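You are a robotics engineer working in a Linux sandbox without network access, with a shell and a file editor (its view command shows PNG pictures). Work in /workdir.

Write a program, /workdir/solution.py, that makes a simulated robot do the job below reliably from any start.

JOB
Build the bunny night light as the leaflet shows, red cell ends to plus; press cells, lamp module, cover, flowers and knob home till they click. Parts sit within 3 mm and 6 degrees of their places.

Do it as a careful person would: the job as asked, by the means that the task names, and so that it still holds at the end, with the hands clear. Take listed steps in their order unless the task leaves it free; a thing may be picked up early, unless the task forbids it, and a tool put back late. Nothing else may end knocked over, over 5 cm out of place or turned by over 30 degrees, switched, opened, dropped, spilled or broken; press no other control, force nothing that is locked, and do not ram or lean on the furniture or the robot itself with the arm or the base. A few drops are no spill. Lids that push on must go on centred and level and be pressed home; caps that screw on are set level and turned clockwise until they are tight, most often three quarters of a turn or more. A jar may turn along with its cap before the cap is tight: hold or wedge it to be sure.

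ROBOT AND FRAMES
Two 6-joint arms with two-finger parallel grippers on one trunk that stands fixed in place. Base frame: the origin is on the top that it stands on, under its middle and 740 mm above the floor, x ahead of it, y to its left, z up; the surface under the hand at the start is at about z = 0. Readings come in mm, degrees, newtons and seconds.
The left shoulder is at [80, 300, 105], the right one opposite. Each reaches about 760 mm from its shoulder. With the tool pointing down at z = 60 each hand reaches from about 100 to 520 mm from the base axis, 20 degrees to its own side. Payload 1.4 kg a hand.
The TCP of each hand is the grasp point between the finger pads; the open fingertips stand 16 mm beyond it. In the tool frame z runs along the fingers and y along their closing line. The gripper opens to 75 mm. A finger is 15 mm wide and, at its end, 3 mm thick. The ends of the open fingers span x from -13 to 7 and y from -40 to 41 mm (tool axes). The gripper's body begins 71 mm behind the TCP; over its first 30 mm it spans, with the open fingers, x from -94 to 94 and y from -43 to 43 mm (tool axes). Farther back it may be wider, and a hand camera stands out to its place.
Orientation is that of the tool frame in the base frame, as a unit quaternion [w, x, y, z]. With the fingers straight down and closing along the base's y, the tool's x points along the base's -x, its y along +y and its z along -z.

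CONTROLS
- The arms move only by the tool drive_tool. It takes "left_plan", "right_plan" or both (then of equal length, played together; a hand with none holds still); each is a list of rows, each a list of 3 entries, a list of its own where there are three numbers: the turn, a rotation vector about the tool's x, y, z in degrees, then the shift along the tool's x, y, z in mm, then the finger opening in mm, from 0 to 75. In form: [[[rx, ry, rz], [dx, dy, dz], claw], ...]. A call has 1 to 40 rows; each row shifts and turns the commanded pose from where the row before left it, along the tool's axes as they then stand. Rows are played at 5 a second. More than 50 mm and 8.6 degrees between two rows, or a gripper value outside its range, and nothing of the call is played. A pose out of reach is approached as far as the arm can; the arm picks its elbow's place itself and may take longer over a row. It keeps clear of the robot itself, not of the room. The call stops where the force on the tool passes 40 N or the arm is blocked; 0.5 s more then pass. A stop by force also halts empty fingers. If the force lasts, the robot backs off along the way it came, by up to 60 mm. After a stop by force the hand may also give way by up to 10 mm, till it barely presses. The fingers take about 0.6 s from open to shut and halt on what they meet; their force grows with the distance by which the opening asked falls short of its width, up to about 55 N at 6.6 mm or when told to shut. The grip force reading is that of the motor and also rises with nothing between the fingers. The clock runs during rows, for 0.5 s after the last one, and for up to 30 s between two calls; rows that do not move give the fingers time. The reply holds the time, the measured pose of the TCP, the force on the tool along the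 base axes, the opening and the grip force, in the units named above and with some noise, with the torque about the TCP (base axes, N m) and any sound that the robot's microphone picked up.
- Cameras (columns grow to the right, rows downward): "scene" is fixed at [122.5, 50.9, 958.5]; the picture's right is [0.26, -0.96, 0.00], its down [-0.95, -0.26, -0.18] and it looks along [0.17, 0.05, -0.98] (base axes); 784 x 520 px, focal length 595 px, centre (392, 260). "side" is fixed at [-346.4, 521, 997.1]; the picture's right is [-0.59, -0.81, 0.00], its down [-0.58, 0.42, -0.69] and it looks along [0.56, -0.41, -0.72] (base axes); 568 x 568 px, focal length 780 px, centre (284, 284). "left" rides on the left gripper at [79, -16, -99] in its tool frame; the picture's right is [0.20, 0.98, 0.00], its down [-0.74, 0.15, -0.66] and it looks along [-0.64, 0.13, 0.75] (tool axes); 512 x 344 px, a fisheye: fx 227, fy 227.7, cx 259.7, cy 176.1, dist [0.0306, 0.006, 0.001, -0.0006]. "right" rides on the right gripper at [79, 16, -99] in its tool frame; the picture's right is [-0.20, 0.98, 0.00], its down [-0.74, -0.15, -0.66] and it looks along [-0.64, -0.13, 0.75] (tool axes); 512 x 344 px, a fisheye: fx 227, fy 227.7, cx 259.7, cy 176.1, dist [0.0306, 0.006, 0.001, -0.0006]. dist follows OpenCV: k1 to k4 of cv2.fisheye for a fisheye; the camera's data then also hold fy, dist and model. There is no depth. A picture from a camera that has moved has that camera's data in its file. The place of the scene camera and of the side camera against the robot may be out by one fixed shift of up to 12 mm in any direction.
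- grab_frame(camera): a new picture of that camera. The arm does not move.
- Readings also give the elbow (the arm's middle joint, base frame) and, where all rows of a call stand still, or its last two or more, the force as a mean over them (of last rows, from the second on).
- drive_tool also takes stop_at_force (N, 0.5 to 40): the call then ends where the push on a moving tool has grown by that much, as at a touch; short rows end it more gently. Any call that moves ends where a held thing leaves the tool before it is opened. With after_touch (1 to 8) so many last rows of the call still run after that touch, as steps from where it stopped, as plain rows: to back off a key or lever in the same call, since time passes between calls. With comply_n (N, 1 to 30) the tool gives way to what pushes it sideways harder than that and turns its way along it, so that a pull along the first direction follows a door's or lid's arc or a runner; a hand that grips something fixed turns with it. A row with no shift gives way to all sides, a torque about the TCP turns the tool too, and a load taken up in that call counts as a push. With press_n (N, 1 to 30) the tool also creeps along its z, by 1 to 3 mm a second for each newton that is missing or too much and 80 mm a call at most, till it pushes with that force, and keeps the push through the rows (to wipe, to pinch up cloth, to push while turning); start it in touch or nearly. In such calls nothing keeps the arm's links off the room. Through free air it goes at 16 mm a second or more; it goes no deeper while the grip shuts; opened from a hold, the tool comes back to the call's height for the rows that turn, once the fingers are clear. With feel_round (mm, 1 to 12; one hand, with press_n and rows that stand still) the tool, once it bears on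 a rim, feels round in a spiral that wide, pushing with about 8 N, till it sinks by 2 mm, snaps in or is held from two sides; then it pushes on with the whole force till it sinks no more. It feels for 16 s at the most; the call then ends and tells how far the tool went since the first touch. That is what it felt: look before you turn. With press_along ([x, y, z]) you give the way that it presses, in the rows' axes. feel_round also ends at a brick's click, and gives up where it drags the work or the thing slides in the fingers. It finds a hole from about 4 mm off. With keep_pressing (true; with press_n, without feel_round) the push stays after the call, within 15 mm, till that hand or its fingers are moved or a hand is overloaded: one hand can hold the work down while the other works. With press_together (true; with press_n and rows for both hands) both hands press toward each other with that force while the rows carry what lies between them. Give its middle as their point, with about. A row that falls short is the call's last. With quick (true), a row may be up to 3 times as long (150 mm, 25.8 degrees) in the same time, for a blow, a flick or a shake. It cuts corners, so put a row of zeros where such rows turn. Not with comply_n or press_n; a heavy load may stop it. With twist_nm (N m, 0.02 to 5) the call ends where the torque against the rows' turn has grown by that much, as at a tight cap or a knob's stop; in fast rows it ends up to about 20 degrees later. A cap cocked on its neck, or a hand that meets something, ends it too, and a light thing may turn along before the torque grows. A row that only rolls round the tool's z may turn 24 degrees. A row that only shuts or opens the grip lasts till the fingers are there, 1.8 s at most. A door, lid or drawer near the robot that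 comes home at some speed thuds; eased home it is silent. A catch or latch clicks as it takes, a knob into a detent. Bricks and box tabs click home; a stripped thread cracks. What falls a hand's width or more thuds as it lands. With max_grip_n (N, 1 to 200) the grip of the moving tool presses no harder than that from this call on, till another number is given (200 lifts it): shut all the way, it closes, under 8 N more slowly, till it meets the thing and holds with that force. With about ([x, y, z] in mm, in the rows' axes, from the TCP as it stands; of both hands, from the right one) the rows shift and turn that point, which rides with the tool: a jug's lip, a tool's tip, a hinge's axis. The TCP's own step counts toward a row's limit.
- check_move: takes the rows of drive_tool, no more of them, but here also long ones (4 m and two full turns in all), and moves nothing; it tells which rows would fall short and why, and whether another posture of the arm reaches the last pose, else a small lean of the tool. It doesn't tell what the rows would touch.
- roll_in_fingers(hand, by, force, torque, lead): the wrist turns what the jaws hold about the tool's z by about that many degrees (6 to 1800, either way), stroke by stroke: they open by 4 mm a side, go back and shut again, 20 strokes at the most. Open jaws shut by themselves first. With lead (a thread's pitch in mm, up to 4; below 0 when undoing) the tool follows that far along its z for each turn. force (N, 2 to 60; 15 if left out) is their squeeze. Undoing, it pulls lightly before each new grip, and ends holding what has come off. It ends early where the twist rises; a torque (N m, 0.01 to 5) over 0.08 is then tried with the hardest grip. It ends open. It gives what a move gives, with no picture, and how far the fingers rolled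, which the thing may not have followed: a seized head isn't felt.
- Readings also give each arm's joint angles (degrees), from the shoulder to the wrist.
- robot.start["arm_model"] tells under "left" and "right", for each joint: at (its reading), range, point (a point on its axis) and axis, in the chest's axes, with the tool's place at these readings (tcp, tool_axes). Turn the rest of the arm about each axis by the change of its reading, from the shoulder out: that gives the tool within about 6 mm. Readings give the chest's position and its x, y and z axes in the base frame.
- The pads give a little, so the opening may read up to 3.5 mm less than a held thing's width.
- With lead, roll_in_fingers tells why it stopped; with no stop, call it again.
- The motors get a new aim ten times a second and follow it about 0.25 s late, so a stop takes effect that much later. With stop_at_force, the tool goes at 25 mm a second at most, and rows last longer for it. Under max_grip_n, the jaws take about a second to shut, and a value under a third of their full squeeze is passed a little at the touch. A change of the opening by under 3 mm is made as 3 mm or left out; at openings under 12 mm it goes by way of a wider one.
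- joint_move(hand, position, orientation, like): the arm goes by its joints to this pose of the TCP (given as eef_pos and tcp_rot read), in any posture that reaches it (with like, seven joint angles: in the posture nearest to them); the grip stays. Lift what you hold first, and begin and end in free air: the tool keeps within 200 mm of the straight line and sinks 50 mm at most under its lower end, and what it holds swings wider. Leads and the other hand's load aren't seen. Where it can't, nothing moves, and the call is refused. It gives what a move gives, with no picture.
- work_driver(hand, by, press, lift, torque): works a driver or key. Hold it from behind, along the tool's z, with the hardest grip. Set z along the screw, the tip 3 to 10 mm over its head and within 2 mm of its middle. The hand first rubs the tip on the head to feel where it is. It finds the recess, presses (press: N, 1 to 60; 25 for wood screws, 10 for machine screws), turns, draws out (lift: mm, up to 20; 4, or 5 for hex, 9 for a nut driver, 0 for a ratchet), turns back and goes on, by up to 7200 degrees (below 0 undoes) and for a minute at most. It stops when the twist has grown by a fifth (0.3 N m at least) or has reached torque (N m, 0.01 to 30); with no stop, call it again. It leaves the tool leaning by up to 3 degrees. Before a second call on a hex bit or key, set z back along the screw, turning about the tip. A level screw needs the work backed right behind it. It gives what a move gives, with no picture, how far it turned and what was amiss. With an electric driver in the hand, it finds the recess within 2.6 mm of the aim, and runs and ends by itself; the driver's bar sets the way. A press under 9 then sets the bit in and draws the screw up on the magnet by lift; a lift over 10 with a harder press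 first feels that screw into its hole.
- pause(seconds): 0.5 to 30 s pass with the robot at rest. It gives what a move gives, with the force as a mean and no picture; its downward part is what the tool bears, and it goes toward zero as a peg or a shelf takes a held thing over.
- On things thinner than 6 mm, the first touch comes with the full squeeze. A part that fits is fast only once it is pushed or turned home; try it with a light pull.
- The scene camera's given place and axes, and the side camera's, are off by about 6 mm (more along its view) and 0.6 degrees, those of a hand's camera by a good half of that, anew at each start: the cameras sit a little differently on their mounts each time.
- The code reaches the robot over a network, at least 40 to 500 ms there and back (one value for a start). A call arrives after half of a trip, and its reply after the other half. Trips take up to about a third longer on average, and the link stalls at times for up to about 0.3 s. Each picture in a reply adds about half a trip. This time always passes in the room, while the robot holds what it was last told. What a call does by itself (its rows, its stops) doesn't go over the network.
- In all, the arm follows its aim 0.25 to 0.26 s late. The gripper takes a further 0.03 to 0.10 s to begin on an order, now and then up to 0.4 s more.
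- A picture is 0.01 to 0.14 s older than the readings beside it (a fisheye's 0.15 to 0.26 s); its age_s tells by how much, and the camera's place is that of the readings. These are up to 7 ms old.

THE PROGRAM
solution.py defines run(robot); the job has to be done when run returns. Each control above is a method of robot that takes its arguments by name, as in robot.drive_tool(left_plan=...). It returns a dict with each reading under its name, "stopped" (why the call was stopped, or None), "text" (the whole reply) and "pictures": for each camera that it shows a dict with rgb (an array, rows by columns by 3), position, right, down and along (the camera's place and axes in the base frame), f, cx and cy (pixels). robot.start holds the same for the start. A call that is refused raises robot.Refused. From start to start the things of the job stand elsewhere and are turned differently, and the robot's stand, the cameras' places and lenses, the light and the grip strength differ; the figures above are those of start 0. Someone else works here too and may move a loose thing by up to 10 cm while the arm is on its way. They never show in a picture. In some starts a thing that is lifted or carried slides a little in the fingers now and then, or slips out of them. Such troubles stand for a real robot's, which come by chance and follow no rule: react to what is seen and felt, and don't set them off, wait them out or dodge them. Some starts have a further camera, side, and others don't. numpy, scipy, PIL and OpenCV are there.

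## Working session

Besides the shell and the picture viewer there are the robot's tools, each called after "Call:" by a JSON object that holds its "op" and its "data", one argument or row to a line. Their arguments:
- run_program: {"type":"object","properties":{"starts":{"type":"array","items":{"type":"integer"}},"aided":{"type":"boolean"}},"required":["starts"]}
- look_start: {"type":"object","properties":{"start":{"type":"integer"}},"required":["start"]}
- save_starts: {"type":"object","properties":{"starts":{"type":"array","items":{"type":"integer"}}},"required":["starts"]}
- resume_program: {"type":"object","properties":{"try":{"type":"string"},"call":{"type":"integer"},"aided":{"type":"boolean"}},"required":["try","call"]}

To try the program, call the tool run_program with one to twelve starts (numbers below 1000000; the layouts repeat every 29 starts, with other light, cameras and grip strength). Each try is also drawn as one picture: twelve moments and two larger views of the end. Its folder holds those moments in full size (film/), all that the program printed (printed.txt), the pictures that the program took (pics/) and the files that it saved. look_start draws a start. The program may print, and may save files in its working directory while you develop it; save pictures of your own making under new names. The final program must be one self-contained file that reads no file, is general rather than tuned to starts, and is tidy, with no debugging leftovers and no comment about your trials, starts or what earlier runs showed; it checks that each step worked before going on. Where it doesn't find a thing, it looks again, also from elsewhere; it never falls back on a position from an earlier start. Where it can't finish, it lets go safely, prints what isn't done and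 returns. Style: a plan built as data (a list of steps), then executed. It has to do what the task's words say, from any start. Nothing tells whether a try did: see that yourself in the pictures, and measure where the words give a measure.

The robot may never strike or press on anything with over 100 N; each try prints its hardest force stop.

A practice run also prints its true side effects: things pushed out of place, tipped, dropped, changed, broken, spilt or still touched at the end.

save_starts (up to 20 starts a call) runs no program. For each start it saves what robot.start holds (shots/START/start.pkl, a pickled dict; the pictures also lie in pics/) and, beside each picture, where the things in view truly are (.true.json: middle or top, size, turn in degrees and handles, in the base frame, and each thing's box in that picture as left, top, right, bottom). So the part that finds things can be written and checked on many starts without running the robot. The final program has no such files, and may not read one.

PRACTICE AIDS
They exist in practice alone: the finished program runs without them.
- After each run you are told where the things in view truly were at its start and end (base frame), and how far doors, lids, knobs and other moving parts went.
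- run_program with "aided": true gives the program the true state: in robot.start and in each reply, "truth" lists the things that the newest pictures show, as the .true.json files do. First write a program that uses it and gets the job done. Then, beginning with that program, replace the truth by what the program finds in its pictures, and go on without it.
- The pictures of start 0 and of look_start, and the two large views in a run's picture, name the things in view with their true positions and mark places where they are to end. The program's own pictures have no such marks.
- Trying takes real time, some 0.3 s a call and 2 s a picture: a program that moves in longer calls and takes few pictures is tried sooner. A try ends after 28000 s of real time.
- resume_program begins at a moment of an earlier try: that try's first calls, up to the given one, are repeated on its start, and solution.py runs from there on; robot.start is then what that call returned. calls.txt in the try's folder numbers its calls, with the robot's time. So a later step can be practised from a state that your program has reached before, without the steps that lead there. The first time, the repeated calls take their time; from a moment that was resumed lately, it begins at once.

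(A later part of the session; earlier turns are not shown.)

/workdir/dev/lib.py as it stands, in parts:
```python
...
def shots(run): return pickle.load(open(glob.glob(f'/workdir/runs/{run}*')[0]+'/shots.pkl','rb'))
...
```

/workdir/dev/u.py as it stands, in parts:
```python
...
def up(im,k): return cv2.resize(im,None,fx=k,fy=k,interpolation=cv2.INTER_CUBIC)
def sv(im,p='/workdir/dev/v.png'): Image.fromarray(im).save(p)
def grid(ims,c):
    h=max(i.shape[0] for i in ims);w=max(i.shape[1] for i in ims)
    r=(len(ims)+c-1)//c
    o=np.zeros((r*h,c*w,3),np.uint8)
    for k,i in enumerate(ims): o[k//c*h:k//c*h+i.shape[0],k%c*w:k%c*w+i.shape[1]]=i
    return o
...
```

```bash
cd /workdir && cat src/c_vision.py && cat dev/u.py dev/lib.py
```

```text
# ----------------------------------------------------------------------------
# Vision: shapes are drawn into pictures and their edges fitted to the real ones.
# ----------------------------------------------------------------------------

class Body:
    """A shape at a pose. `give` is how far (mm along, degrees about the base axes) a fit may take it from `prior`."""

    def __init__(self, shape, T, give=None):
        self.shape, self.T, self.prior = shape, T, T
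        self.give = None if give is None else np.array(give, float)
        self.seen, self.edges = 0.0, 0


class View:
    """A picture with its lens, and the pose T of its camera."""

    def __init__(self, picture, give=None):
        u, _, vt = np.linalg.svd(np.c_[picture["right"], picture["down"], picture["along"]])
        self.T = self.prior = self.given = pose(picture["position"], u @ vt)
        self.give = None if give is None else np.array(give, float)
        self.f = np.array([picture["f"], picture.get("fy", picture["f"])], float)
        self.centre = np.array([picture["cx"], picture["cy"]], float)
        self.dist = np.array(picture["dist"], float) if picture.get("model") == "fisheye" else None
        self.rgb = balanced(picture["rgb"])
        self.tones = tone(cv2.GaussianBlur(self.rgb, (0, 0), 0.8)).astype(np.float32)
        self.size = np.array(self.rgb.shape[1::-1])
        self.screens = []

    def bend(self, angle):
        return angle * np.polyval(np.r_[self.dist[::-1], 1.0], angle ** 2)

    def project(self, points, T=None):
        T = self.T if T is None else T
        p = (np.asarray(points, float) - T[:3, 3]) @ T[:3, :3]
        if self.dist is None:
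            return p[..., :2] / np.maximum(p[..., 2:], 1e-6) * self.f + self.centre
        r = np.maximum(np.hypot(p[..., 0], p[..., 1]), 1e-9)
        return p[..., :2] * (self.bend(np.arctan2(r, p[..., 2])) / r)[..., None] * self.f + self.centre

    def rays(self, pixels):
        m = (np.asarray(pixels, float) - self.centre) / self.f
        r = np.maximum(np.linalg.norm(m, axis=-1, keepdims=True), 1e-9)
        angle = np.arctan(r)
        if self.dist is not None:
            angle = r
            for _ in range(5):
                angle = angle * r / self.bend(angle)
        return np.concatenate([m / r * np.sin(angle), np.cos(angle)], -1) @ self.T[:3, :3].T

    def on_level(self, pixels, z):
        """Where the rays through these pixels meet the height z."""
        rays, eye = self.rays(pixels), self.T[:3, 3]
        return eye + rays * ((z - eye[2]) / np.minimum(rays[..., 2], -1e-6))[..., None]

    def shows(self, pixels, margin=3):
        inside = ((pixels > margin) & (pixels < self.size - 1 - margin)).all(-1)
        if self.dist is not None:
            inside &= np.linalg.norm(pixels - self.centre, axis=-1) < 0.485 * self.size[0] - margin
        return inside

    def cast(self, bodies, pixels):
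        """For each pixel: the depth, the body (-1: none) and its shaded colour (NaN: unknown)."""
        rays = self.rays(pixels)
        depth, owner, colour = np.full(len(rays), np.inf), np.full(len(rays), -1), np.full((len(rays), 3), np.nan)
        for k, body in enumerate(list(bodies) + [Body(shape, self.T @ T) for shape, T in self.screens]):
            R = body.T[:3, :3]
            d, which, normal = body.shape.cast(apply(inv(body.T), self.T[:3, 3]), rays @ R)
            hit = d < depth
            palette = np.array([solid[3] or (np.nan,) * 3 for solid in body.shape.solids], float)
            depth[hit], owner[hit] = d[hit], k
            colour[hit] = palette[which[hit]] * (0.66 + 0.34 * np.maximum(normal[hit] @ R[2], -0.5))[:, None]
        return depth, owner, colour


def balanced(rgb):
    """The picture as floats, with the colour cast taken out and the grey table top at a set brightness."""
    image = np.asarray(rgb, np.float32)[..., :3]
    few = image[::4, ::4].reshape(-1, 3)
    few = few[(few.min(1) > 45) & (few.max(1) < 245)]
    if len(few) < 50:
        return image
    chroma = np.log(few[:, ::2] / few[:, 1:2])
    grey = np.zeros(2)
    for width in (0.16, 0.1, 0.06, 0.04, 0.04):
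        weight = np.exp(-0.5 * ((chroma - grey) ** 2).sum(1) / width ** 2) + 1e-9
        grey = weight @ chroma / weight.sum()
    order = np.argsort(few[:, 1])
    level = few[order, 1][np.searchsorted(np.cumsum(weight[order]), weight.sum() / 2)]
    gain = np.clip(140 / level, 0.8, 1.3) * np.exp([-grey[0], 0, -grey[1]])
    return image * gain.astype(np.float32)


def sample(image, pixels, how=cv2.INTER_LINEAR):
    flat = np.asarray(pixels, np.float32).reshape(-1, 2)
    padded = np.zeros((-(-len(flat) // 1024) * 1024 or 1024, 2), np.float32)
    padded[:len(flat)] = flat
    values = cv2.remap(image, padded.reshape(-1, 1024, 2), None, how, borderMode=cv2.BORDER_REPLICATE)
    return values.reshape(len(padded), -1)[:len(flat)].reshape(*pixels.shape[:-1], -1)


def tone(rgb):
    """Log brightness and two colour contrasts, which shade hardly changes."""
    r, g, b = np.moveaxis(np.log(np.maximum(rgb, 0) + 25.0), -1, 0)
    return np.stack([(r + g + b) / 3, 2.0 * (r - g), 2.0 * (g - b)], -1)


def unlike(a, b):
    """How badly two tones agree (about 1 for plainly different things), forgiving light and shade."""
    d = a - b
    return (d[..., 0] / 0.8) ** 2 + (d[..., 1] ** 2 + d[..., 2] ** 2) / 0.55 ** 2


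class Edges:
    """The edges that a body should show in a view, with the tones on both of their sides."""

    def __init__(self, view, body, bodies, spacing=3.0, side=1.3):
        eye = view.T[:3, 3]
        points, tangents, solid = body.shape.outline(apply(inv(body.T), eye), spacing / view.f[0])
        world = apply(body.T, points)
        pixels = view.project(world)
        keep = view.shows(pixels, 5) & np.array([s[3] is not None for s in body.shape.solids])[solid]
        points, world, pixels = points[keep], world[keep], pixels[keep]
        run = unit(view.project(world + 0.05 * tangents[keep] @ body.T[:3, :3].T) - pixels)
        normal = np.c_[run[:, 1], -run[:, 0]]
        cast = view.cast(bodies, np.vstack([pixels, pixels - side * normal, pixels + side * normal]))
        depth, owner, colour = (c.reshape(3, len(pixels), *c.shape[1:]) for c in cast)
        tones, known = tone(colour[1:]), ~np.isnan(colour[1:, :, 0])
        keep = (depth[0] > np.linalg.norm(world - eye, axis=1) - 0.6) & (known | (owner[1:] < 0)).all(0)
        keep &= (owner[1:] == list(bodies).index(body)).any(0)
        keep &= ~known.all(0) | (np.linalg.norm(tones[1] - tones[0], axis=1) > 0.15)
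        self.view, self.body = view, body
        self.points, self.normal, self.tones = points[keep], normal[keep], tones[:, keep]

    def pixels(self, T=None, camera=None):
        return self.view.project(apply(self.body.T if T is None else T, self.points), camera)

    def likeness(self, before, after):
        """How much the tones on both sides, given as (edge, try, 3), look like those of each edge."""
        step, want = after - before, unit(self.tones[1] - self.tones[0])[:, None]
        size = np.linalg.norm(step, axis=-1)
        agree = np.nan_to_num((step * want).sum(-1) / (size + 1e-6), nan=0.8).clip(0, 1) ** 2
        wrong = sum(np.nan_to_num(unlike(seen, due[:, None])) for seen, due in zip((before, after), self.tones))
        return agree * size / (size + 0.12) / (1 + wrong)

    def scan(self, shifts, most=160, side=1.6):
        """How well the picture shows the body at each of these shifts from its pose."""
        every = slice(None, None, len(self.points) // most + 1)
        self.points, self.normal, self.tones = self.points[every], self.normal[every], self.tones[:, every]
        scores = []
        for some in np.array_split(shifts, len(shifts) // 2000 + 1):
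            pixels = self.view.project(apply(self.body.T, self.points)[:, None] + some)
            sides = (sample(self.view.tones, pixels + s * self.normal[:, None]) for s in (-side, side))
            scores.append(np.where(self.view.shows(pixels), self.likeness(*sides), 0.05).mean(0))
        return np.concatenate(scores)

    def match(self, reach):
        """Find each edge along its normal, within `reach` pixels: sets where it was found and how surely."""
        steps = np.arange(-np.ceil(reach) - 2, np.ceil(reach) + 2.1, 0.5)
        start = self.pixels()
        rgb = sample(self.view.rgb, start[:, None] + steps[:, None] * self.normal[:, None], cv2.INTER_CUBIC)
        slope = np.linalg.norm(rgb[:, 4:-2] - rgb[:, 2:-4], axis=-1)
        quality = self.likeness(tone(rgb[:, :-6]), tone(rgb[:, 6:]))
        steps, rows = steps[4:-4], np.arange(len(start))
        low, mid, high = slope[:, :-2], slope[:, 1:-1], slope[:, 2:]
        score = ((mid >= low) & (mid > high)) * quality[:, 1:-1] * mid / (mid + 10.0)
        best = (score * np.exp(-0.5 * (steps / reach) ** 2)).argmax(1)
        low, mid, high = low[rows, best], mid[rows, best], high[rows, best]
        offset = steps[best] + 0.25 * ((high - low) / np.maximum(2 * mid - low - high, 1e-6)).clip(-1, 1)
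        self.found, self.weight = start + offset[:, None] * self.normal, score[rows, best]

    def error(self, T=None, camera=None):
        return ((self.pixels(T, camera) - self.found) * self.normal).sum(1)


def fit(views, bodies, reach=(8, 5, 3, 2, 1.5), targets=None):
    """Move the bodies and cameras that have some give until the edges of the targets lie on the pictures."""
    targets = bodies if targets is None else targets
    free = [x for x in list(views) + list(targets) if x.give is not None]
    nudges = np.eye(6) * 0.02
    sets = []
    for k, width in enumerate(reach):
        if k % 2 == 0 or k == len(reach) - 1:
            sets = [Edges(v, b, bodies, 3.0 if v.dist is not None else 2.0) for v in views for b in targets]
            sets = [e for e in sets if len(e.points)]
        slopes = []
        for e in sets:
            e.match(width)
            error, J = e.error(), np.zeros((len(e.points), 6 * len(free)))
            for x, moved in ((e.body, lambda T: e.error(T)), (e.view, lambda T: e.error(camera=T))):
                if x in free:
                    J[:, 6 * free.index(x):][:, :6] = np.array([moved(nudge(x.T, d)) - error for d in nudges]).T / 0.02
            slopes.append(J)
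        for scale in (0.7, 0.4, 0.25) if free else ():
            stiff = np.concatenate([x.give for x in free]) ** -2
            H, g = np.diag(stiff), stiff * np.concatenate([gap(x.prior, x.T) for x in free])
            for e, J in zip(sets, slopes):
                error = e.error()
                weight = e.weight / (1 + (error / (scale * width)) ** 2) ** 2 / max(0.5, 0.25 * width) ** 2
                H, g = H + (J.T * weight) @ J, g + J.T @ (weight * error)
            for x, d in zip(free, np.linalg.solve(H, -g).reshape(-1, 6)):
                x.T = nudge(x.T, d)
    for body in targets:
        good = [(e.weight > 0.08) & (np.abs(e.error()) < 1.0) for e in sets if e.body is body]
        body.edges = sum(map(len, good))
        body.seen = sum(g.sum() for g in good) / max(body.edges, 1)
    return sets


def lattice(radius, step, u=(1, 0, 0), v=(0, 1, 0)):
    """Shifts that fill a disc in the plane of u and v."""
    k = np.arange(-int(radius / step), int(radius / step) + 1) * step
    a, b = (g.ravel() for g in np.meshgrid(k, k))
    return (np.outer(a, u) + np.outer(b, v))[np.hypot(a, b) <= radius]


def search(view, body, bodies, poses, shifts, keep=1):
    """Try the body at every pose with every shift: the best (score, pose) pairs, best first."""
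    home, found = body.T, []
    for body.T in poses:
        edges = Edges(view, body, bodies, 2.0)
        if len(edges.points) >= 8:
            scores = edges.scan(shifts)
            for _ in range(keep):
                k = scores.argmax()
                found.append((float(scores[k]), pose(shifts[k]) @ body.T))
                scores = np.where(np.linalg.norm(shifts - shifts[k], axis=1) < 12, -1, scores)
    body.T = home
    return sorted(found, key=lambda f: -f[0])
import numpy as np,cv2,json,sys
from PIL import Image
def ld(p): return np.array(Image.open(p).convert('RGB'))
def up(im,k): return cv2.resize(im,None,fx=k,fy=k,interpolation=cv2.INTER_CUBIC)
def sv(im,p='/workdir/dev/v.png'): Image.fromarray(im).save(p)
def grid(ims,c):
    h=max(i.shape[0] for i in ims);w=max(i.shape[1] for i in ims)
    r=(len(ims)+c-1)//c
    o=np.zeros((r*h,c*w,3),np.uint8)
    for k,i in enumerate(ims): o[k//c*h:k//c*h+i.shape[0],k%c*w:k%c*w+i.shape[1]]=i
    return o
COL=[(220,0,0),(0,140,0),(0,0,230),(200,120,0),(150,0,150),(0,150,150)]
def plot(series,title='',w=260,h=220,line=False):
    im=np.full((h,w,3),255,'u1');X=np.concatenate([np.array(s[0],float) for s in series]);Y=np.concatenate([np.array(s[1],float) for s in series])
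    def f(a,n):
        lo,hi=a.min(),a.max()+1e-9;return lambda v:(v-lo)/(hi-lo)*(n-40)+28,lo,hi
    fx,x0,x1=f(X,w);fy,y0,y1=f(Y,h)
    for lo,hi,isx in((x0,x1,1),(y0,y1,0)):
        st=10**np.floor(np.log10((hi-lo)/2.5));st*=1 if (hi-lo)/st<7 else 2 if (hi-lo)/st<14 else 5
        for v in np.arange(np.ceil(lo/st)*st,hi,st):
            if isx:cv2.line(im,(int(fx(v)),0),(int(fx(v)),h),(225,)*3);cv2.putText(im,'%g'%round(v,4),(int(fx(v))-8,h-4),0,.35,(0,0,0))
            else:cv2.line(im,(0,h-int(fy(v))),(w,h-int(fy(v))),(225,)*3);cv2.putText(im,'%g'%round(v,4),(0,h-int(fy(v))+3),0,.35,(0,0,0))
    for k,(x,y) in enumerate(series):
        p=[(int(fx(a)),h-int(fy(b))) for a,b in zip(x,y)]
        for i,a in enumerate(p):
            cv2.circle(im,a,2,COL[k%6],-1)
            if line and i:cv2.line(im,p[i-1],a,COL[k%6])
    cv2.putText(im,title,(40,11),0,.4,(0,0,0));return im
import sys,glob,pickle,json,time
from u import *
for _f in sorted(glob.glob('/workdir/src/*.py')): exec(compile(open(_f).read(),_f,'exec'))
np.set_printoptions(precision=2,suppress=True,linewidth=170)
def shots(run): return pickle.load(open(glob.glob(f'/workdir/runs/{run}*')[0]+'/shots.pkl','rb'))
def overlay(v,bodies,k=3,crop=None,sets=None,flip=True,pad=12,targets=None):
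    im=up(np.clip(v.rgb,0,255).astype('u1'),k)
    allp=[]
    for b in (targets or bodies):
        e=Edges(v,b,bodies,1.5)
        if not len(e.points): continue
        e.match(1.5)
        for p,w,er in zip(e.pixels(),e.weight,e.error()):
            q=tuple(np.round((p+.5)*k-.5).astype(int)); cv2.circle(im,q,0 if k<4 else 1,(0,255,255) if (w>.08 and abs(er)<1) else (255,0,255),-1)
        allp.append(e.pixels())
    if crop is None and allp:
        a=np.vstack(allp);lo=np.maximum(a.min(0)-pad,0).astype(int);hi=(a.max(0)+pad).astype(int);crop=(lo[0],lo[1],hi[0],hi[1])
    if crop: im=im[crop[1]*k:crop[3]*k,crop[0]*k:crop[2]*k]
    return np.ascontiguousarray(im[::-1,::-1]) if flip and v.dist is not None else im
def rectify(v,T,z,hx,hy,res=.25):
    g=np.mgrid[hy:-hy:-res,-hx:hx:res]
    return np.clip(sample(v.rgb,v.project(apply(T,np.stack([g[1],g[0],g[0]*0+z],-1))),cv2.INTER_CUBIC),0,255).astype('u1')
def gridlines(im,hx,hy,res,step=10):
    im=im.copy();ov=im.copy()
    for x in np.arange(-(hx//step)*step,hx,step):
        cv2.line(ov,(int((x+hx)/res),0),(int((x+hx)/res),im.shape[0]),(0,255,255));cv2.putText(im,str(int(x)),(int((x+hx)/res),12),0,.4,(255,255,0));cv2.putText(ov,str(int(x)),(int((x+hx)/res),12),0,.4,(255,255,0))
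    for y in np.arange(-(hy//step)*step,hy,step):
        cv2.line(ov,(0,int((hy-y)/res)),(im.shape[1],int((hy-y)/res)),(0,255,255));cv2.putText(im,str(int(y)),(0,int((hy-y)/res)),0,.4,(255,255,0));cv2.putText(ov,str(int(y)),(0,int((hy-y)/res)),0,.4,(255,255,0))
    return cv2.addWeighted(im,.7,ov,.3,0)
def paramfit(make,P,free,groups,iters=4,reach=2,prior=3.0,verbose=True):
    """groups: list of (views,[(key,body)],extra bodies). make(P)-> dict key->list of solids. Joint fit of params and poses."""
    for it in range(iters):
        sol=make(P);shp={k:Shape(s) for k,s in sol.items()}
        pert={}
        for n in free:
            Q=dict(P);Q[n]+=.05;pert[n]=make(Q)
        H=np.eye(len(free))/prior**2;g=np.zeros(len(free));tot=[]
        for views,kb,extra in groups:
            for k,b in kb:b.shape=shp[k]
            bodies=[b for k,b in kb]
            sets=fit(views,bodies+extra,(reach*1.5,reach,reach),targets=bodies)
            fr=[x for x in list(views)+bodies if x.give is not None]
            stiff=np.concatenate([x.give for x in fr])**-2
            A=np.diag(np.r_[np.zeros(len(free)),stiff]);bb=np.r_[np.zeros(len(free)),stiff*np.concatenate([gap(x.prior,x.T) for x in fr])]
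            for e in sets:
                key=[k for k,b in kb if b is e.body][0]
                allp=np.vstack([s[0] for s in sol[key]])
                # express edge points by the two hull vertices of their edge
                sh=e.body.shape
                a=sh.ends[:,0];d=sh.ends[:,1]-a
                t=np.clip(((e.points[:,None]-a)*d).sum(-1)/(d*d).sum(-1),0,1)
                i=np.linalg.norm(a+t[...,None]*d-e.points[:,None],axis=-1).argmin(1);t=t[np.arange(len(i)),i]
                own=np.concatenate([np.full(len(s[0]),k) for k,s in enumerate(sol[key])])
                ia=(np.linalg.norm(allp[None]-sh.ends[i,0][:,None],axis=-1)+(own[None]!=sh.owner[i][:,None])).argmin(1);ib=(np.linalg.norm(allp[None]-sh.ends[i,1][:,None],axis=-1)+(own[None]!=sh.owner[i][:,None])).argmin(1)
                er=e.error();J=np.zeros((len(er),len(bb)));p0=e.points
                for j,n in enumerate(free):
                    dq=np.vstack([s[0] for s in pert[n][key]])-allp
                    if not dq.any():continue
                    e.points=p0+dq[ia]*(1-t[:,None])+dq[ib]*t[:,None];J[:,j]=(e.error()-er)/.05
                e.points=p0
                for x,mv in((e.body,lambda T:e.error(T)),(e.view,lambda T:e.error(camera=T))):
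                    if x in fr: J[:,len(free)+6*fr.index(x):][:,:6]=np.array([mv(nudge(x.T,d))-er for d in np.eye(6)*.02]).T/.02
                w=e.weight/(1+(er/(.5*reach))**2)**2*4
                A+=(J.T*w)@J;bb+=J.T@(w*er);tot.append(np.c_[er,e.weight])
            n=len(free);K=A[:n,n:]@np.linalg.inv(A[n:,n:])
            H+=A[:n,:n]-K@A[n:,:n];g+=bb[:n]-K@bb[n:]
        d=np.linalg.solve(H,-g);sd=np.sqrt(np.diag(np.linalg.inv(H)))
        for n,x in zip(free,d):P[n]+=float(np.clip(x,-2,2))
        t=np.vstack(tot)
        if verbose:print(it,'n',len(t),'mad',round(np.median(np.abs(t[t[:,1]>.08,0])),3),'seen',round(((t[:,1]>.08)&(np.abs(t[:,0])<1)).mean(),3),'step',np.abs(d).max().round(2))
    print(', '.join(f'{n}={P[n]:.2f}({s:.2f})' for n,s in zip(free,sd)))
    return P
_g={}
exec(open('/workdir/src/a_geom.py').read()+open('/workdir/dev/head1.py').read(),_g);Kin=_g['Kin'];J6=_g['J6']
np.set_printoptions(precision=2,suppress=True,linewidth=170)
```

```bash
cd /workdir && cat dev/head1.py dev/base3.py dev/cal.py
```

```text
import pickle
from PIL import Image
np.set_printoptions(precision=1,suppress=True,linewidth=160)
DOWN=turn(y=180)
J6=[0,1,3,4,5,6]
class Kin:
    def __init__(s,st,h):
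        m=st['arm_model'][h]; c=np.array(st['chest position'])
        s.at=np.array(m['at'])[J6]; s.rng=np.array(m['range'])[J6]
        s.pt=np.array(m['point'])[J6]+c; s.ax=unit(np.array(m['axis'])[J6])
        u,_,vt=np.linalg.svd(np.array(m['tool_axes']).T)
        s.T0=pose(np.array(m['tcp'])+c,u@vt)
    def fk(s,q,full=False):
        A=np.eye(3);t=np.zeros(3);P=[];W=[]
        for i in range(6):
            P.append(A@s.pt[i]+t);W.append(A@s.ax[i])
            r=rot(s.ax[i]*(q[i]-s.at[i]))
            t=t+A@(s.pt[i]-r@s.pt[i]);A=A@r
        T=pose(t,A)@s.T0
        return (T,np.array(P),np.array(W)) if full else T
    def ik(s,T,q=None):
        q=s.at.copy() if q is None else np.array(q,float)
        for i in range(60):
            A,P,W=s.fk(q,True)
            e=gap(A,T)*[1,1,1,3.5,3.5,3.5]
            if norm(e)<.005:break
            J=np.vstack([np.cross(W,A[:3,3]-P).T*np.pi/180,W.T*3.5])
            d=np.linalg.solve(J.T@J+.005*np.eye(6),J.T@e)
            q+=d*min(1,20/np.abs(d).max())
        return q
class B:
    def __init__(s,robot):
        s.rb=robot;s.r=robot.start;s.op={'left':75,'right':75};s.shots={};s.log=[]
        s.k={h:Kin(robot.start,h) for h in s.op};s.cmd={h:s.T(h) for h in s.op}
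        s.shots['start']={k:v for k,v in robot.start.items()}
    def T(s,h): return pose(s.r[h+'_eef_pos'],from_quaternion(s.r[h+'_tcp_rot']))
    def q(s,h): return np.array(s.r[h+'_joint angles'])[J6]
    def note(s):
        ex=[l for l in s.r['text'].split('\n') if not l.startswith(('left_','right_','chest','t:')) and 'joints allow' not in l]
        if ex or s.r['stopped']: print('  !!',ex,s.r['stopped'])
    def play(s,h,Ts,op=None,**k):
        if op is not None:s.op[h]=op
        rows=[];c=s.cmd[h]
        for T in Ts:
            D=inv(c)@T;rows.append([rotvec(D).tolist(),D[:3,3].tolist(),s.op[h]]);c=T
        s.r=s.rb.drive_tool(**{h+'_plan':rows},**k);s.cmd[h]=c;s.note()
        s.log.append((h,Ts,s.T(h),{k:v for k,v in s.r.items() if k not in('pictures','text')}))
    def jm(s,h,T):
        v=rotvec(T);a=np.radians(norm(v))/2
        s.r=s.rb.joint_move(hand=h,position=T[:3,3].tolist(),orientation=[float(np.cos(a))]+(unit(v)*np.sin(a)).tolist());s.cmd[h]=T;s.note()
        s.log.append((h,[T],s.T(h),{k:v for k,v in s.r.items() if k not in('pictures','text')}))
    def go(s,h,T,op=None,step=35,hold=1,say=True,**k):
        c=s.cmd[h];d=gap(c,T)
        n=int(max(norm(d[:3])/step,norm(d[3:])/7))+1
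        s.play(h,[nudge(c,d*(i+1)/n) for i in range(n)]+[T]*hold,op,**k)
        if say:print(h,T[:3,3],'err',gap(T,s.T(h)),'F',s.r[h+'_force'],'op',s.r[h+'_opening'],s.r[h+'_gripper_force'])
    def snap(s,c,n):
        r=s.rb.grab_frame(camera=c); s.shots[n]=dict(pic=r['pictures'][c],cam=c,read={k:v for k,v in s.r.items() if k not in('pictures','text')},truth=r.get('truth'))
        return r
    def save(s):
        s.shots['log']=s.log;pickle.dump(s.shots,open('shots.pkl','wb'))
def tool(p,yaw=0,tilt=0): return pose(p)@turn(z=yaw)@turn(y=-tilt)@DOWN
from lib import *
W=(225,225,222);K=(42,44,50);RED=(200,45,45);BL=(50,105,175);ST=(190,190,195);Y=(215,185,60);WK=(60,60,60)
def make(P):
    globals().update(P)
    s=[(slab(75,60,cr,h-6,h),W)]
    for cy in(y1,-y1):
        s+=[(box((-x1,x1),(cy-hw,cy+hw),(h,h+hf)),K),(box((-x1,-x1+wt),(cy-hw,cy+hw),(h,h+hh)),K),(box((x1-wt,x1),(cy-hw,cy+hw),(h,h+hh)),K)]
        s+=[(box((a*c0,a*c1),(cy+b*d0,cy+b*d1),(h,h+ch)),K) for a in(-1,1) for b in(-1,1)]
        s+=[(box((mx-4.5,mx+4.5),(cy-1.1,cy+1.1),(h,h+.2)),K)]
    for x,y in((ax,ay),(bx,by)):
        s+=[(box((x-4.5,x+4.5),(y-1.1,y+1.1),(h,h+.2)),RED),(box((x-1.1,x+1.1),(y-4.5,y+4.5),(h,h+.2)),RED)]
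    s+=[(box((-sl,sl),(-sw,sw),(h,h+sh)),K),(box((px-pw,px+pw),(py-pw,py+pw),(h,h+ph)),BL),(rod(sr,h+ph,st,px,py),ST)]
    s+=[(stroke(a,b,1.3,h+wz,h+wz+.3),c) for a,b,c in[((k0,0),(k1,25),WK),((k0,0),(k1,-25),WK),((k0,0),(-12,0),WK),((r0,20),(r1,-18),RED)]]
    return {'base':s}
P=dict(cr=16,h=10,y1=31.2,x1=29.8,hw=10.9,hf=1.5,wt=3.5,hh=16.7,sl=12.9,sw=9.3,sh=9.8,px=48.1,py=-34.3,pw=6.75,ph=12,sr=2.8,st=58,c0=15,c1=22,d0=7.5,d1=10,ch=9,mx=-45,ax=44.3,ay=31.3,bx=36.8,by=-47,k0=-34.5,k1=-31,r0=37,r1=36,wz=.5)
def truthT(t,name):
    x=[x for x in t if x['name']==name][0];return shift(*x['centre'][:2],0)@turn(z=x['yaw'])
if __name__=='__main__':
    b=Body(Shape(make(P)['base']),np.eye(4));G=[];out={}
    for run in('005_start0','005_start9'):
        S=shots(run);TB=truthT(S['start']['truth'],'night light base')
        b=Body(Shape(make(P)['base']),TB)
        for n,s in S.items():
            if n in('start','log','own75'):continue
            v=View(s['pic'],[5,5,5,3,3,3])
            best=None
            for d in ([0,0,0],[2,0,0],[-2,0,0],[0,2,0],[0,-2,0],[3,3,0],[-3,3,0],[3,-3,0],[-3,-3,0]):
                v.T=v.prior@turn(*d);fit([v],[b],(14,14,10,8,5,3,2))
                if best is None or b.seen>best[0]:best=(b.seen,v.T,b.edges)
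                if b.seen>.62:break
            v.T=best[1];print(n,round(best[0],2),best[2],end='; ')
            if best[0]>.45:G.append(([v],[('base',b)],[]));out[run,n]=v
    paramfit(make,P,[k for k in P if k not in('st',)],G,iters=6,reach=2)
    pickle.dump((P,{k:v.T for k,v in out.items()}),open('base3.pkl','wb'))
    sv(grid([overlay(g[0][0],[g[1][0][1]],3) for g in G[3::17][:6]],3))
from base3 import *
from scipy.optimize import least_squares
P,Ts=pickle.load(open('base3.pkl','rb'))
for run in('005_start0','005_start9'):
  S=shots(run)
  for h in('right','left'):
    k=Kin(S['start'],h);D=[]
    for (r,n),T in Ts.items():
        if r!=run or n[0]!=h[0]:continue
        s=S[n];v=View(s['pic']);rd=s['read'];Tt=pose(rd[h+'_eef_pos'],from_quaternion(rd[h+'_tcp_rot']))
        q=k.ik(Tt,np.array(rd[h+'_joint angles'])[J6]);D.append((n,q,inv(Tt)@v.given,T,v.given,Tt))
    M=D[0][2];M=nudge(M,np.mean([gap(M,d[2]) for d in D],0))
    print(run,h,'mount',M[:3,3],np.std([gap(M,d[2]) for d in D],0))
    def res(x,show=False):
        o=[]
        for n,q,_,T,_,_ in D:
            A=k.fk(q+x[:6]);o.append(gap(nudge(pose(),x[12:18])@A,T@inv(nudge(M,x[6:12]))))
        o=np.array(o)
        if show:return o
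        return np.r_[(o*[1,1,1,3,3,3]).ravel(),x[:6]/3,x[6:9]/3,x[9:12]/.5,x[12:15]/2,x[15:18]/.5]
    e0=res(np.zeros(18),1)
    x=least_squares(res,np.zeros(18)).x;e=res(x,1)
    print('raw mean',e0.mean(0),'sd',e0.std(0));print('x',x,'\nres sd',e.std(0))
    if run=='005_start0' and h=='right':
        for d,a,b in zip(D,e0,e):print(d[0],d[1].round(0),a.round(1),b.round(1))
```

```bash
cd /workdir/dev && cat > t.py <<'E'
from lib import *
S=shots('004_start0')
print(S.keys())
sv(grid([up(S[f'f{i}']['pic']['rgb'][::-1,::-1],1) for i in range(8)]+[up(S[f'c{i}']['pic']['rgb'][::-1,::-1],1) for i in range(4)],3))
for t in json.load(open('/workdir/shots/0/pics/000_scene.true.json'))['things'] if isinstance(json.load(open('/workdir/shots/0/pics/000_scene.true.json')),dict) else json.load(open('/workdir/shots/0/pics/000_scene.true.json')): print(t)
E
python t.py
```

```text
dict_keys(['b0', 'b1', 'b2', 'b3', 'b4', 'b5', 'b6', 'b7', 'f0', 'f1', 'f2', 'f3', 'f4', 'f5', 'f6', 'f7', 'c0', 'c1', 'c2', 'c3', 'c4', 'c5', 'c6', 'c7', 'c8'])
{'name': 'night light base', 'centre': [306.0, 31.0, 29.0], 'size': [150.0, 120.0, 58.0], 'yaw': -91.0, 'tilt': 0, 'foot_top_z': [0.0, 58.0], 'box': [383, 216, 488, 308]}
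{'name': 'yellow diffuser', 'centre': [384.0, -213.0, 27.0], 'size': [26.0, 26.0, 35.0], 'yaw': -85.0, 'tilt': 0, 'foot_top_z': [9.0, 44.0], 'box': [586, 243, 609, 263]}
{'name': 'hollow bunny shade', 'centre': [217.0, 200.0, 47.0], 'size': [75.0, 45.0, 77.0], 'yaw': -71.0, 'tilt': 0, 'foot_top_z': [9.0, 86.0], 'box': [292, 271, 342, 302]}
{'name': 'battery cell', 'centre': [298.0, -117.0, 16.0], 'size': [50.0, 14.0, 14.0], 'yaw': -87.0, 'tilt': 0, 'foot_top_z': [9.0, 23.0], 'box': [509, 283, 541, 297]}
{'name': 'battery cell', 'centre': [343.0, -115.0, 16.0], 'size': [50.0, 14.0, 14.0], 'yaw': -87.0, 'tilt': 0, 'foot_top_z': [9.0, 23.0], 'box': [513, 255, 546, 270]}
{'name': 'lamp module', 'centre': [319.0, -211.0, 25.0], 'size': [26.0, 19.0, 46.0], 'yaw': -87.0, 'tilt': 0, 'foot_top_z': [2.0, 48.0], 'box': [576, 286, 596, 301]}
{'name': 'green lamp cover', 'centre': [381.0, 245.0, 32.0], 'size': [148.0, 118.0, 46.0], 'yaw': -89.0, 'tilt': 0, 'foot_top_z': [9.0, 55.0], 'box': [266, 137, 371, 228]}
{'name': 'wooden dimmer knob', 'centre': [397.0, -147.0, 18.0], 'size': [22.0, 22.0, 17.0], 'yaw': -87.0, 'tilt': 0, 'foot_top_z': [9.0, 26.0], 'box': [549, 228, 565, 243]}
{'name': 'pink flower peg', 'centre': [450.0, -103.0, 16.0], 'size': [22.0, 22.0, 26.0], 'yaw': -87.0, 'tilt': 0, 'foot_top_z': [3.0, 29.0], 'box': [532, 189, 547, 204]}
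{'name': 'pink flower peg', 'centre': [454.0, -158.0, 16.0], 'size': [22.0, 22.0, 26.0], 'yaw': -87.0, 'tilt': 0, 'foot_top_z': [3.0, 29.0], 'box': [565, 196, 581, 210]}
{'name': 'pink flower peg', 'centre': [457.0, -213.0, 16.0], 'size': [22.0, 22.0, 26.0], 'yaw': -87.0, 'tilt': 0, 'foot_top_z': [3.0, 29.0], 'box': [599, 203, 615, 217]}
{'name': 'night light cover board', 'centre': [331.0, 245.0, 5.0], 'size': [190.0, 240.0, 9.0], 'yaw': -89.0, 'tilt': 0, 'foot_top_z': [0.0, 9.0], 'box': [237, 134, 386, 298]}
{'name': 'night light fittings board', 'centre': [376.0, -168.0, 6.0], 'size': [200.0, 220.0, 12.0], 'yaw': -87.0, 'tilt': 0, 'foot_top_z': [0.0, 12.0], 'box': [493, 177, 636, 331]}
{'name': 'night light leaflet', 'centre': [609.0, 37.0, 133.0], 'size': [420.0, 193.0, 265.0], 'yaw': -82.0, 'tilt': 0, 'foot_top_z': [0.0, 265.0], 'box': [347, 0, 663, 160]}
```

View /workdir/dev/v.png

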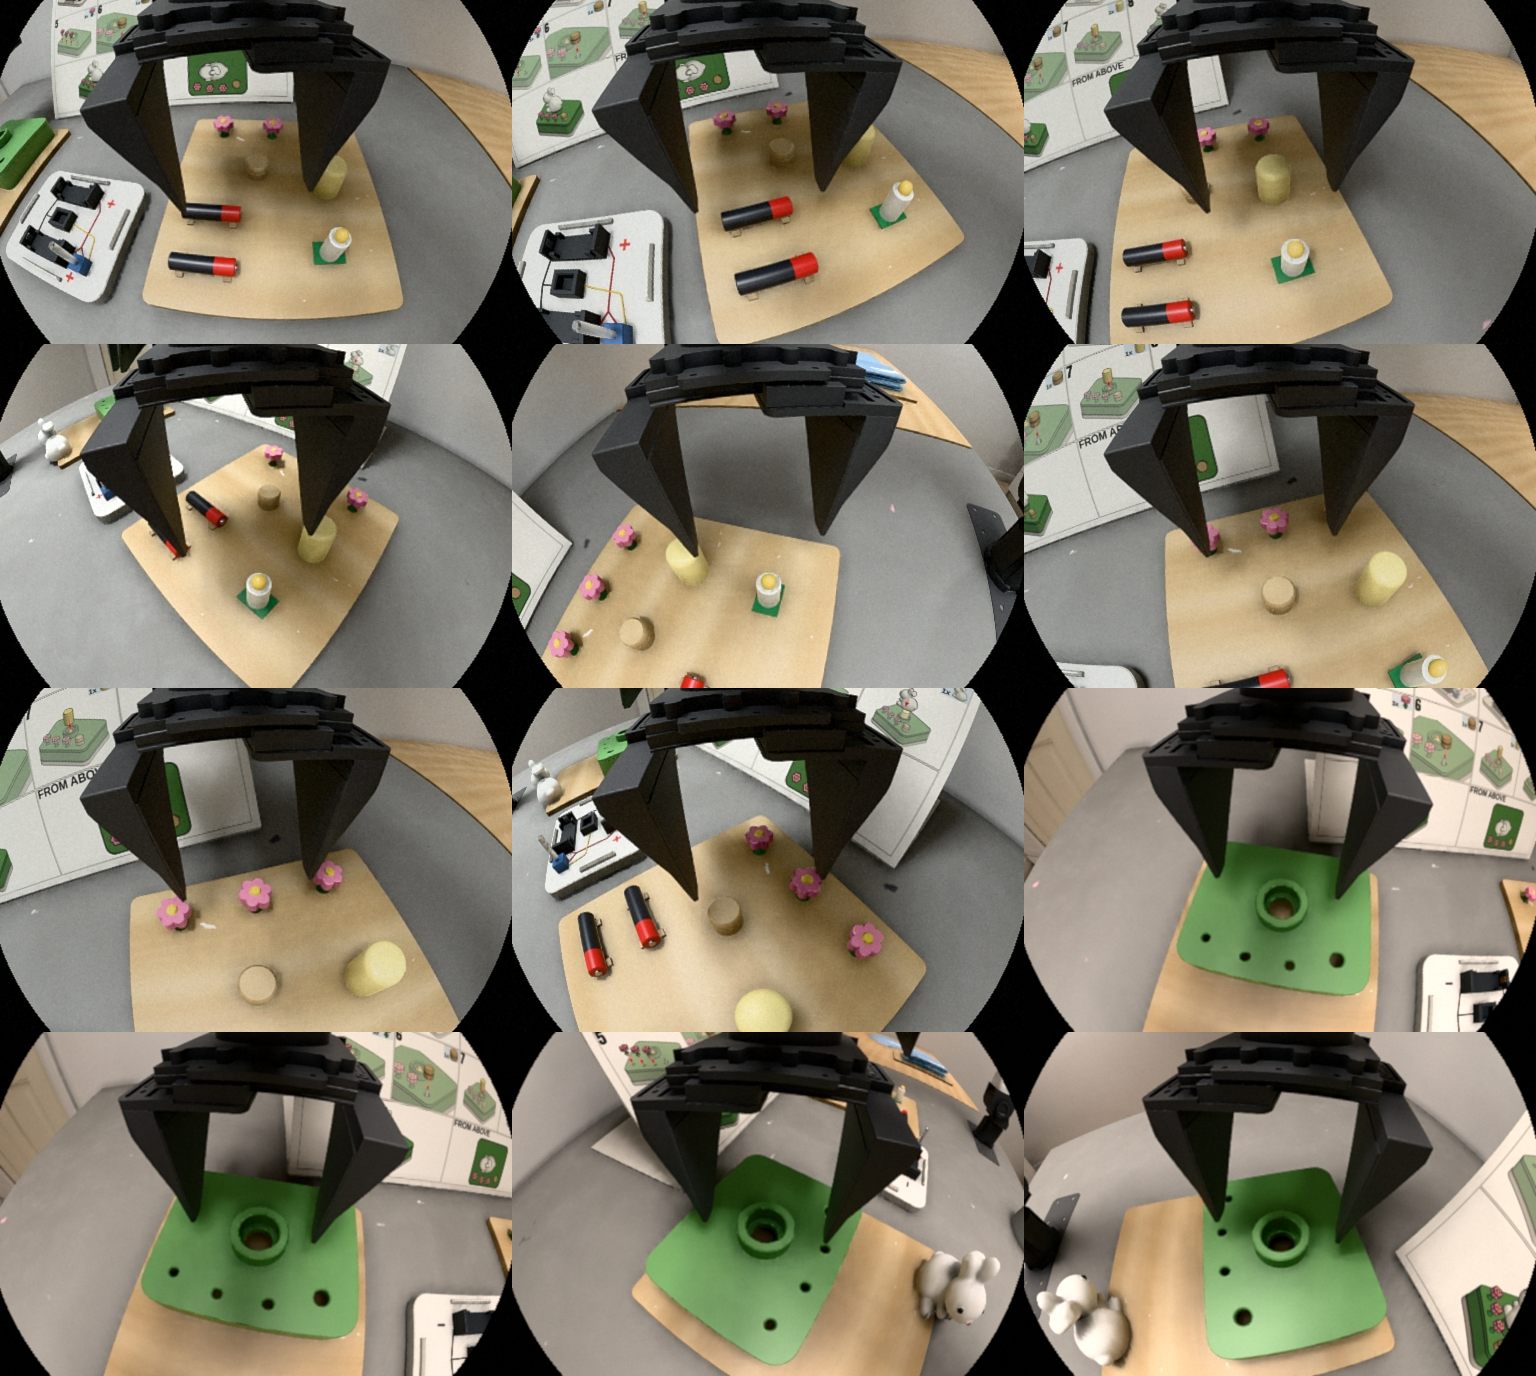

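View /workdir/start0/pics/000_scene.png

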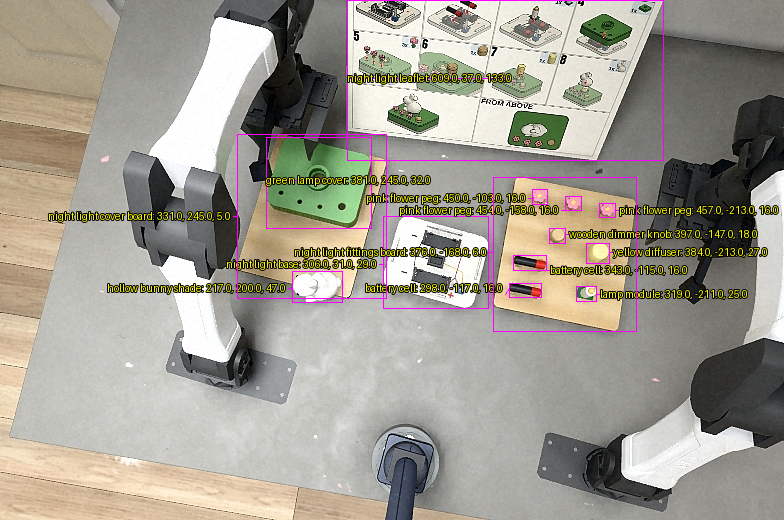

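```bash
cd /workdir/dev && cat > t.py <<'E'
from lib import *
S=shots('004_start0')
tr=json.load(open('/workdir/shots/0/pics/000_scene.true.json'))
tr=tr['things'] if isinstance(tr,dict) else tr
ims=[]
def crop(n,c,r=28,k=5):
    im=S[n]['pic']['rgb'][::-1,::-1];x,y=c
    o=np.zeros((2*r,2*r,3),'u1');a=im[max(y-r,0):y+r,max(x-r,0):x+r];o[:a.shape[0],:a.shape[1]]=a
    return up(o,k)
L=[('f0',(332,245)),('f1',(382,203)),('f2',(270,260)),('f3',(258,252)),('f4',(257,250)),('f5',(400,322)),
('f6',(175,226)),('f6',(255,207)),('f6',(327,187)),('f7',(247,150)),('f7',(292,195)),('f7',(353,252)),
('f0',(257,165)),('f1',(269,152)),('f5',(254,251)),('f6',(258,297)),('f7',(213,228)),('f3',(268,153)),
('f2',(249,180)),('f5',(357,235)),('f6',(377,280)),('f7',(82,265)),('f7',(133,235)),('f1',(290,266))]
sv(grid([crop(n,c,26,5) for n,c in L],6))
E
python t.py
```

```text
(no output)
```

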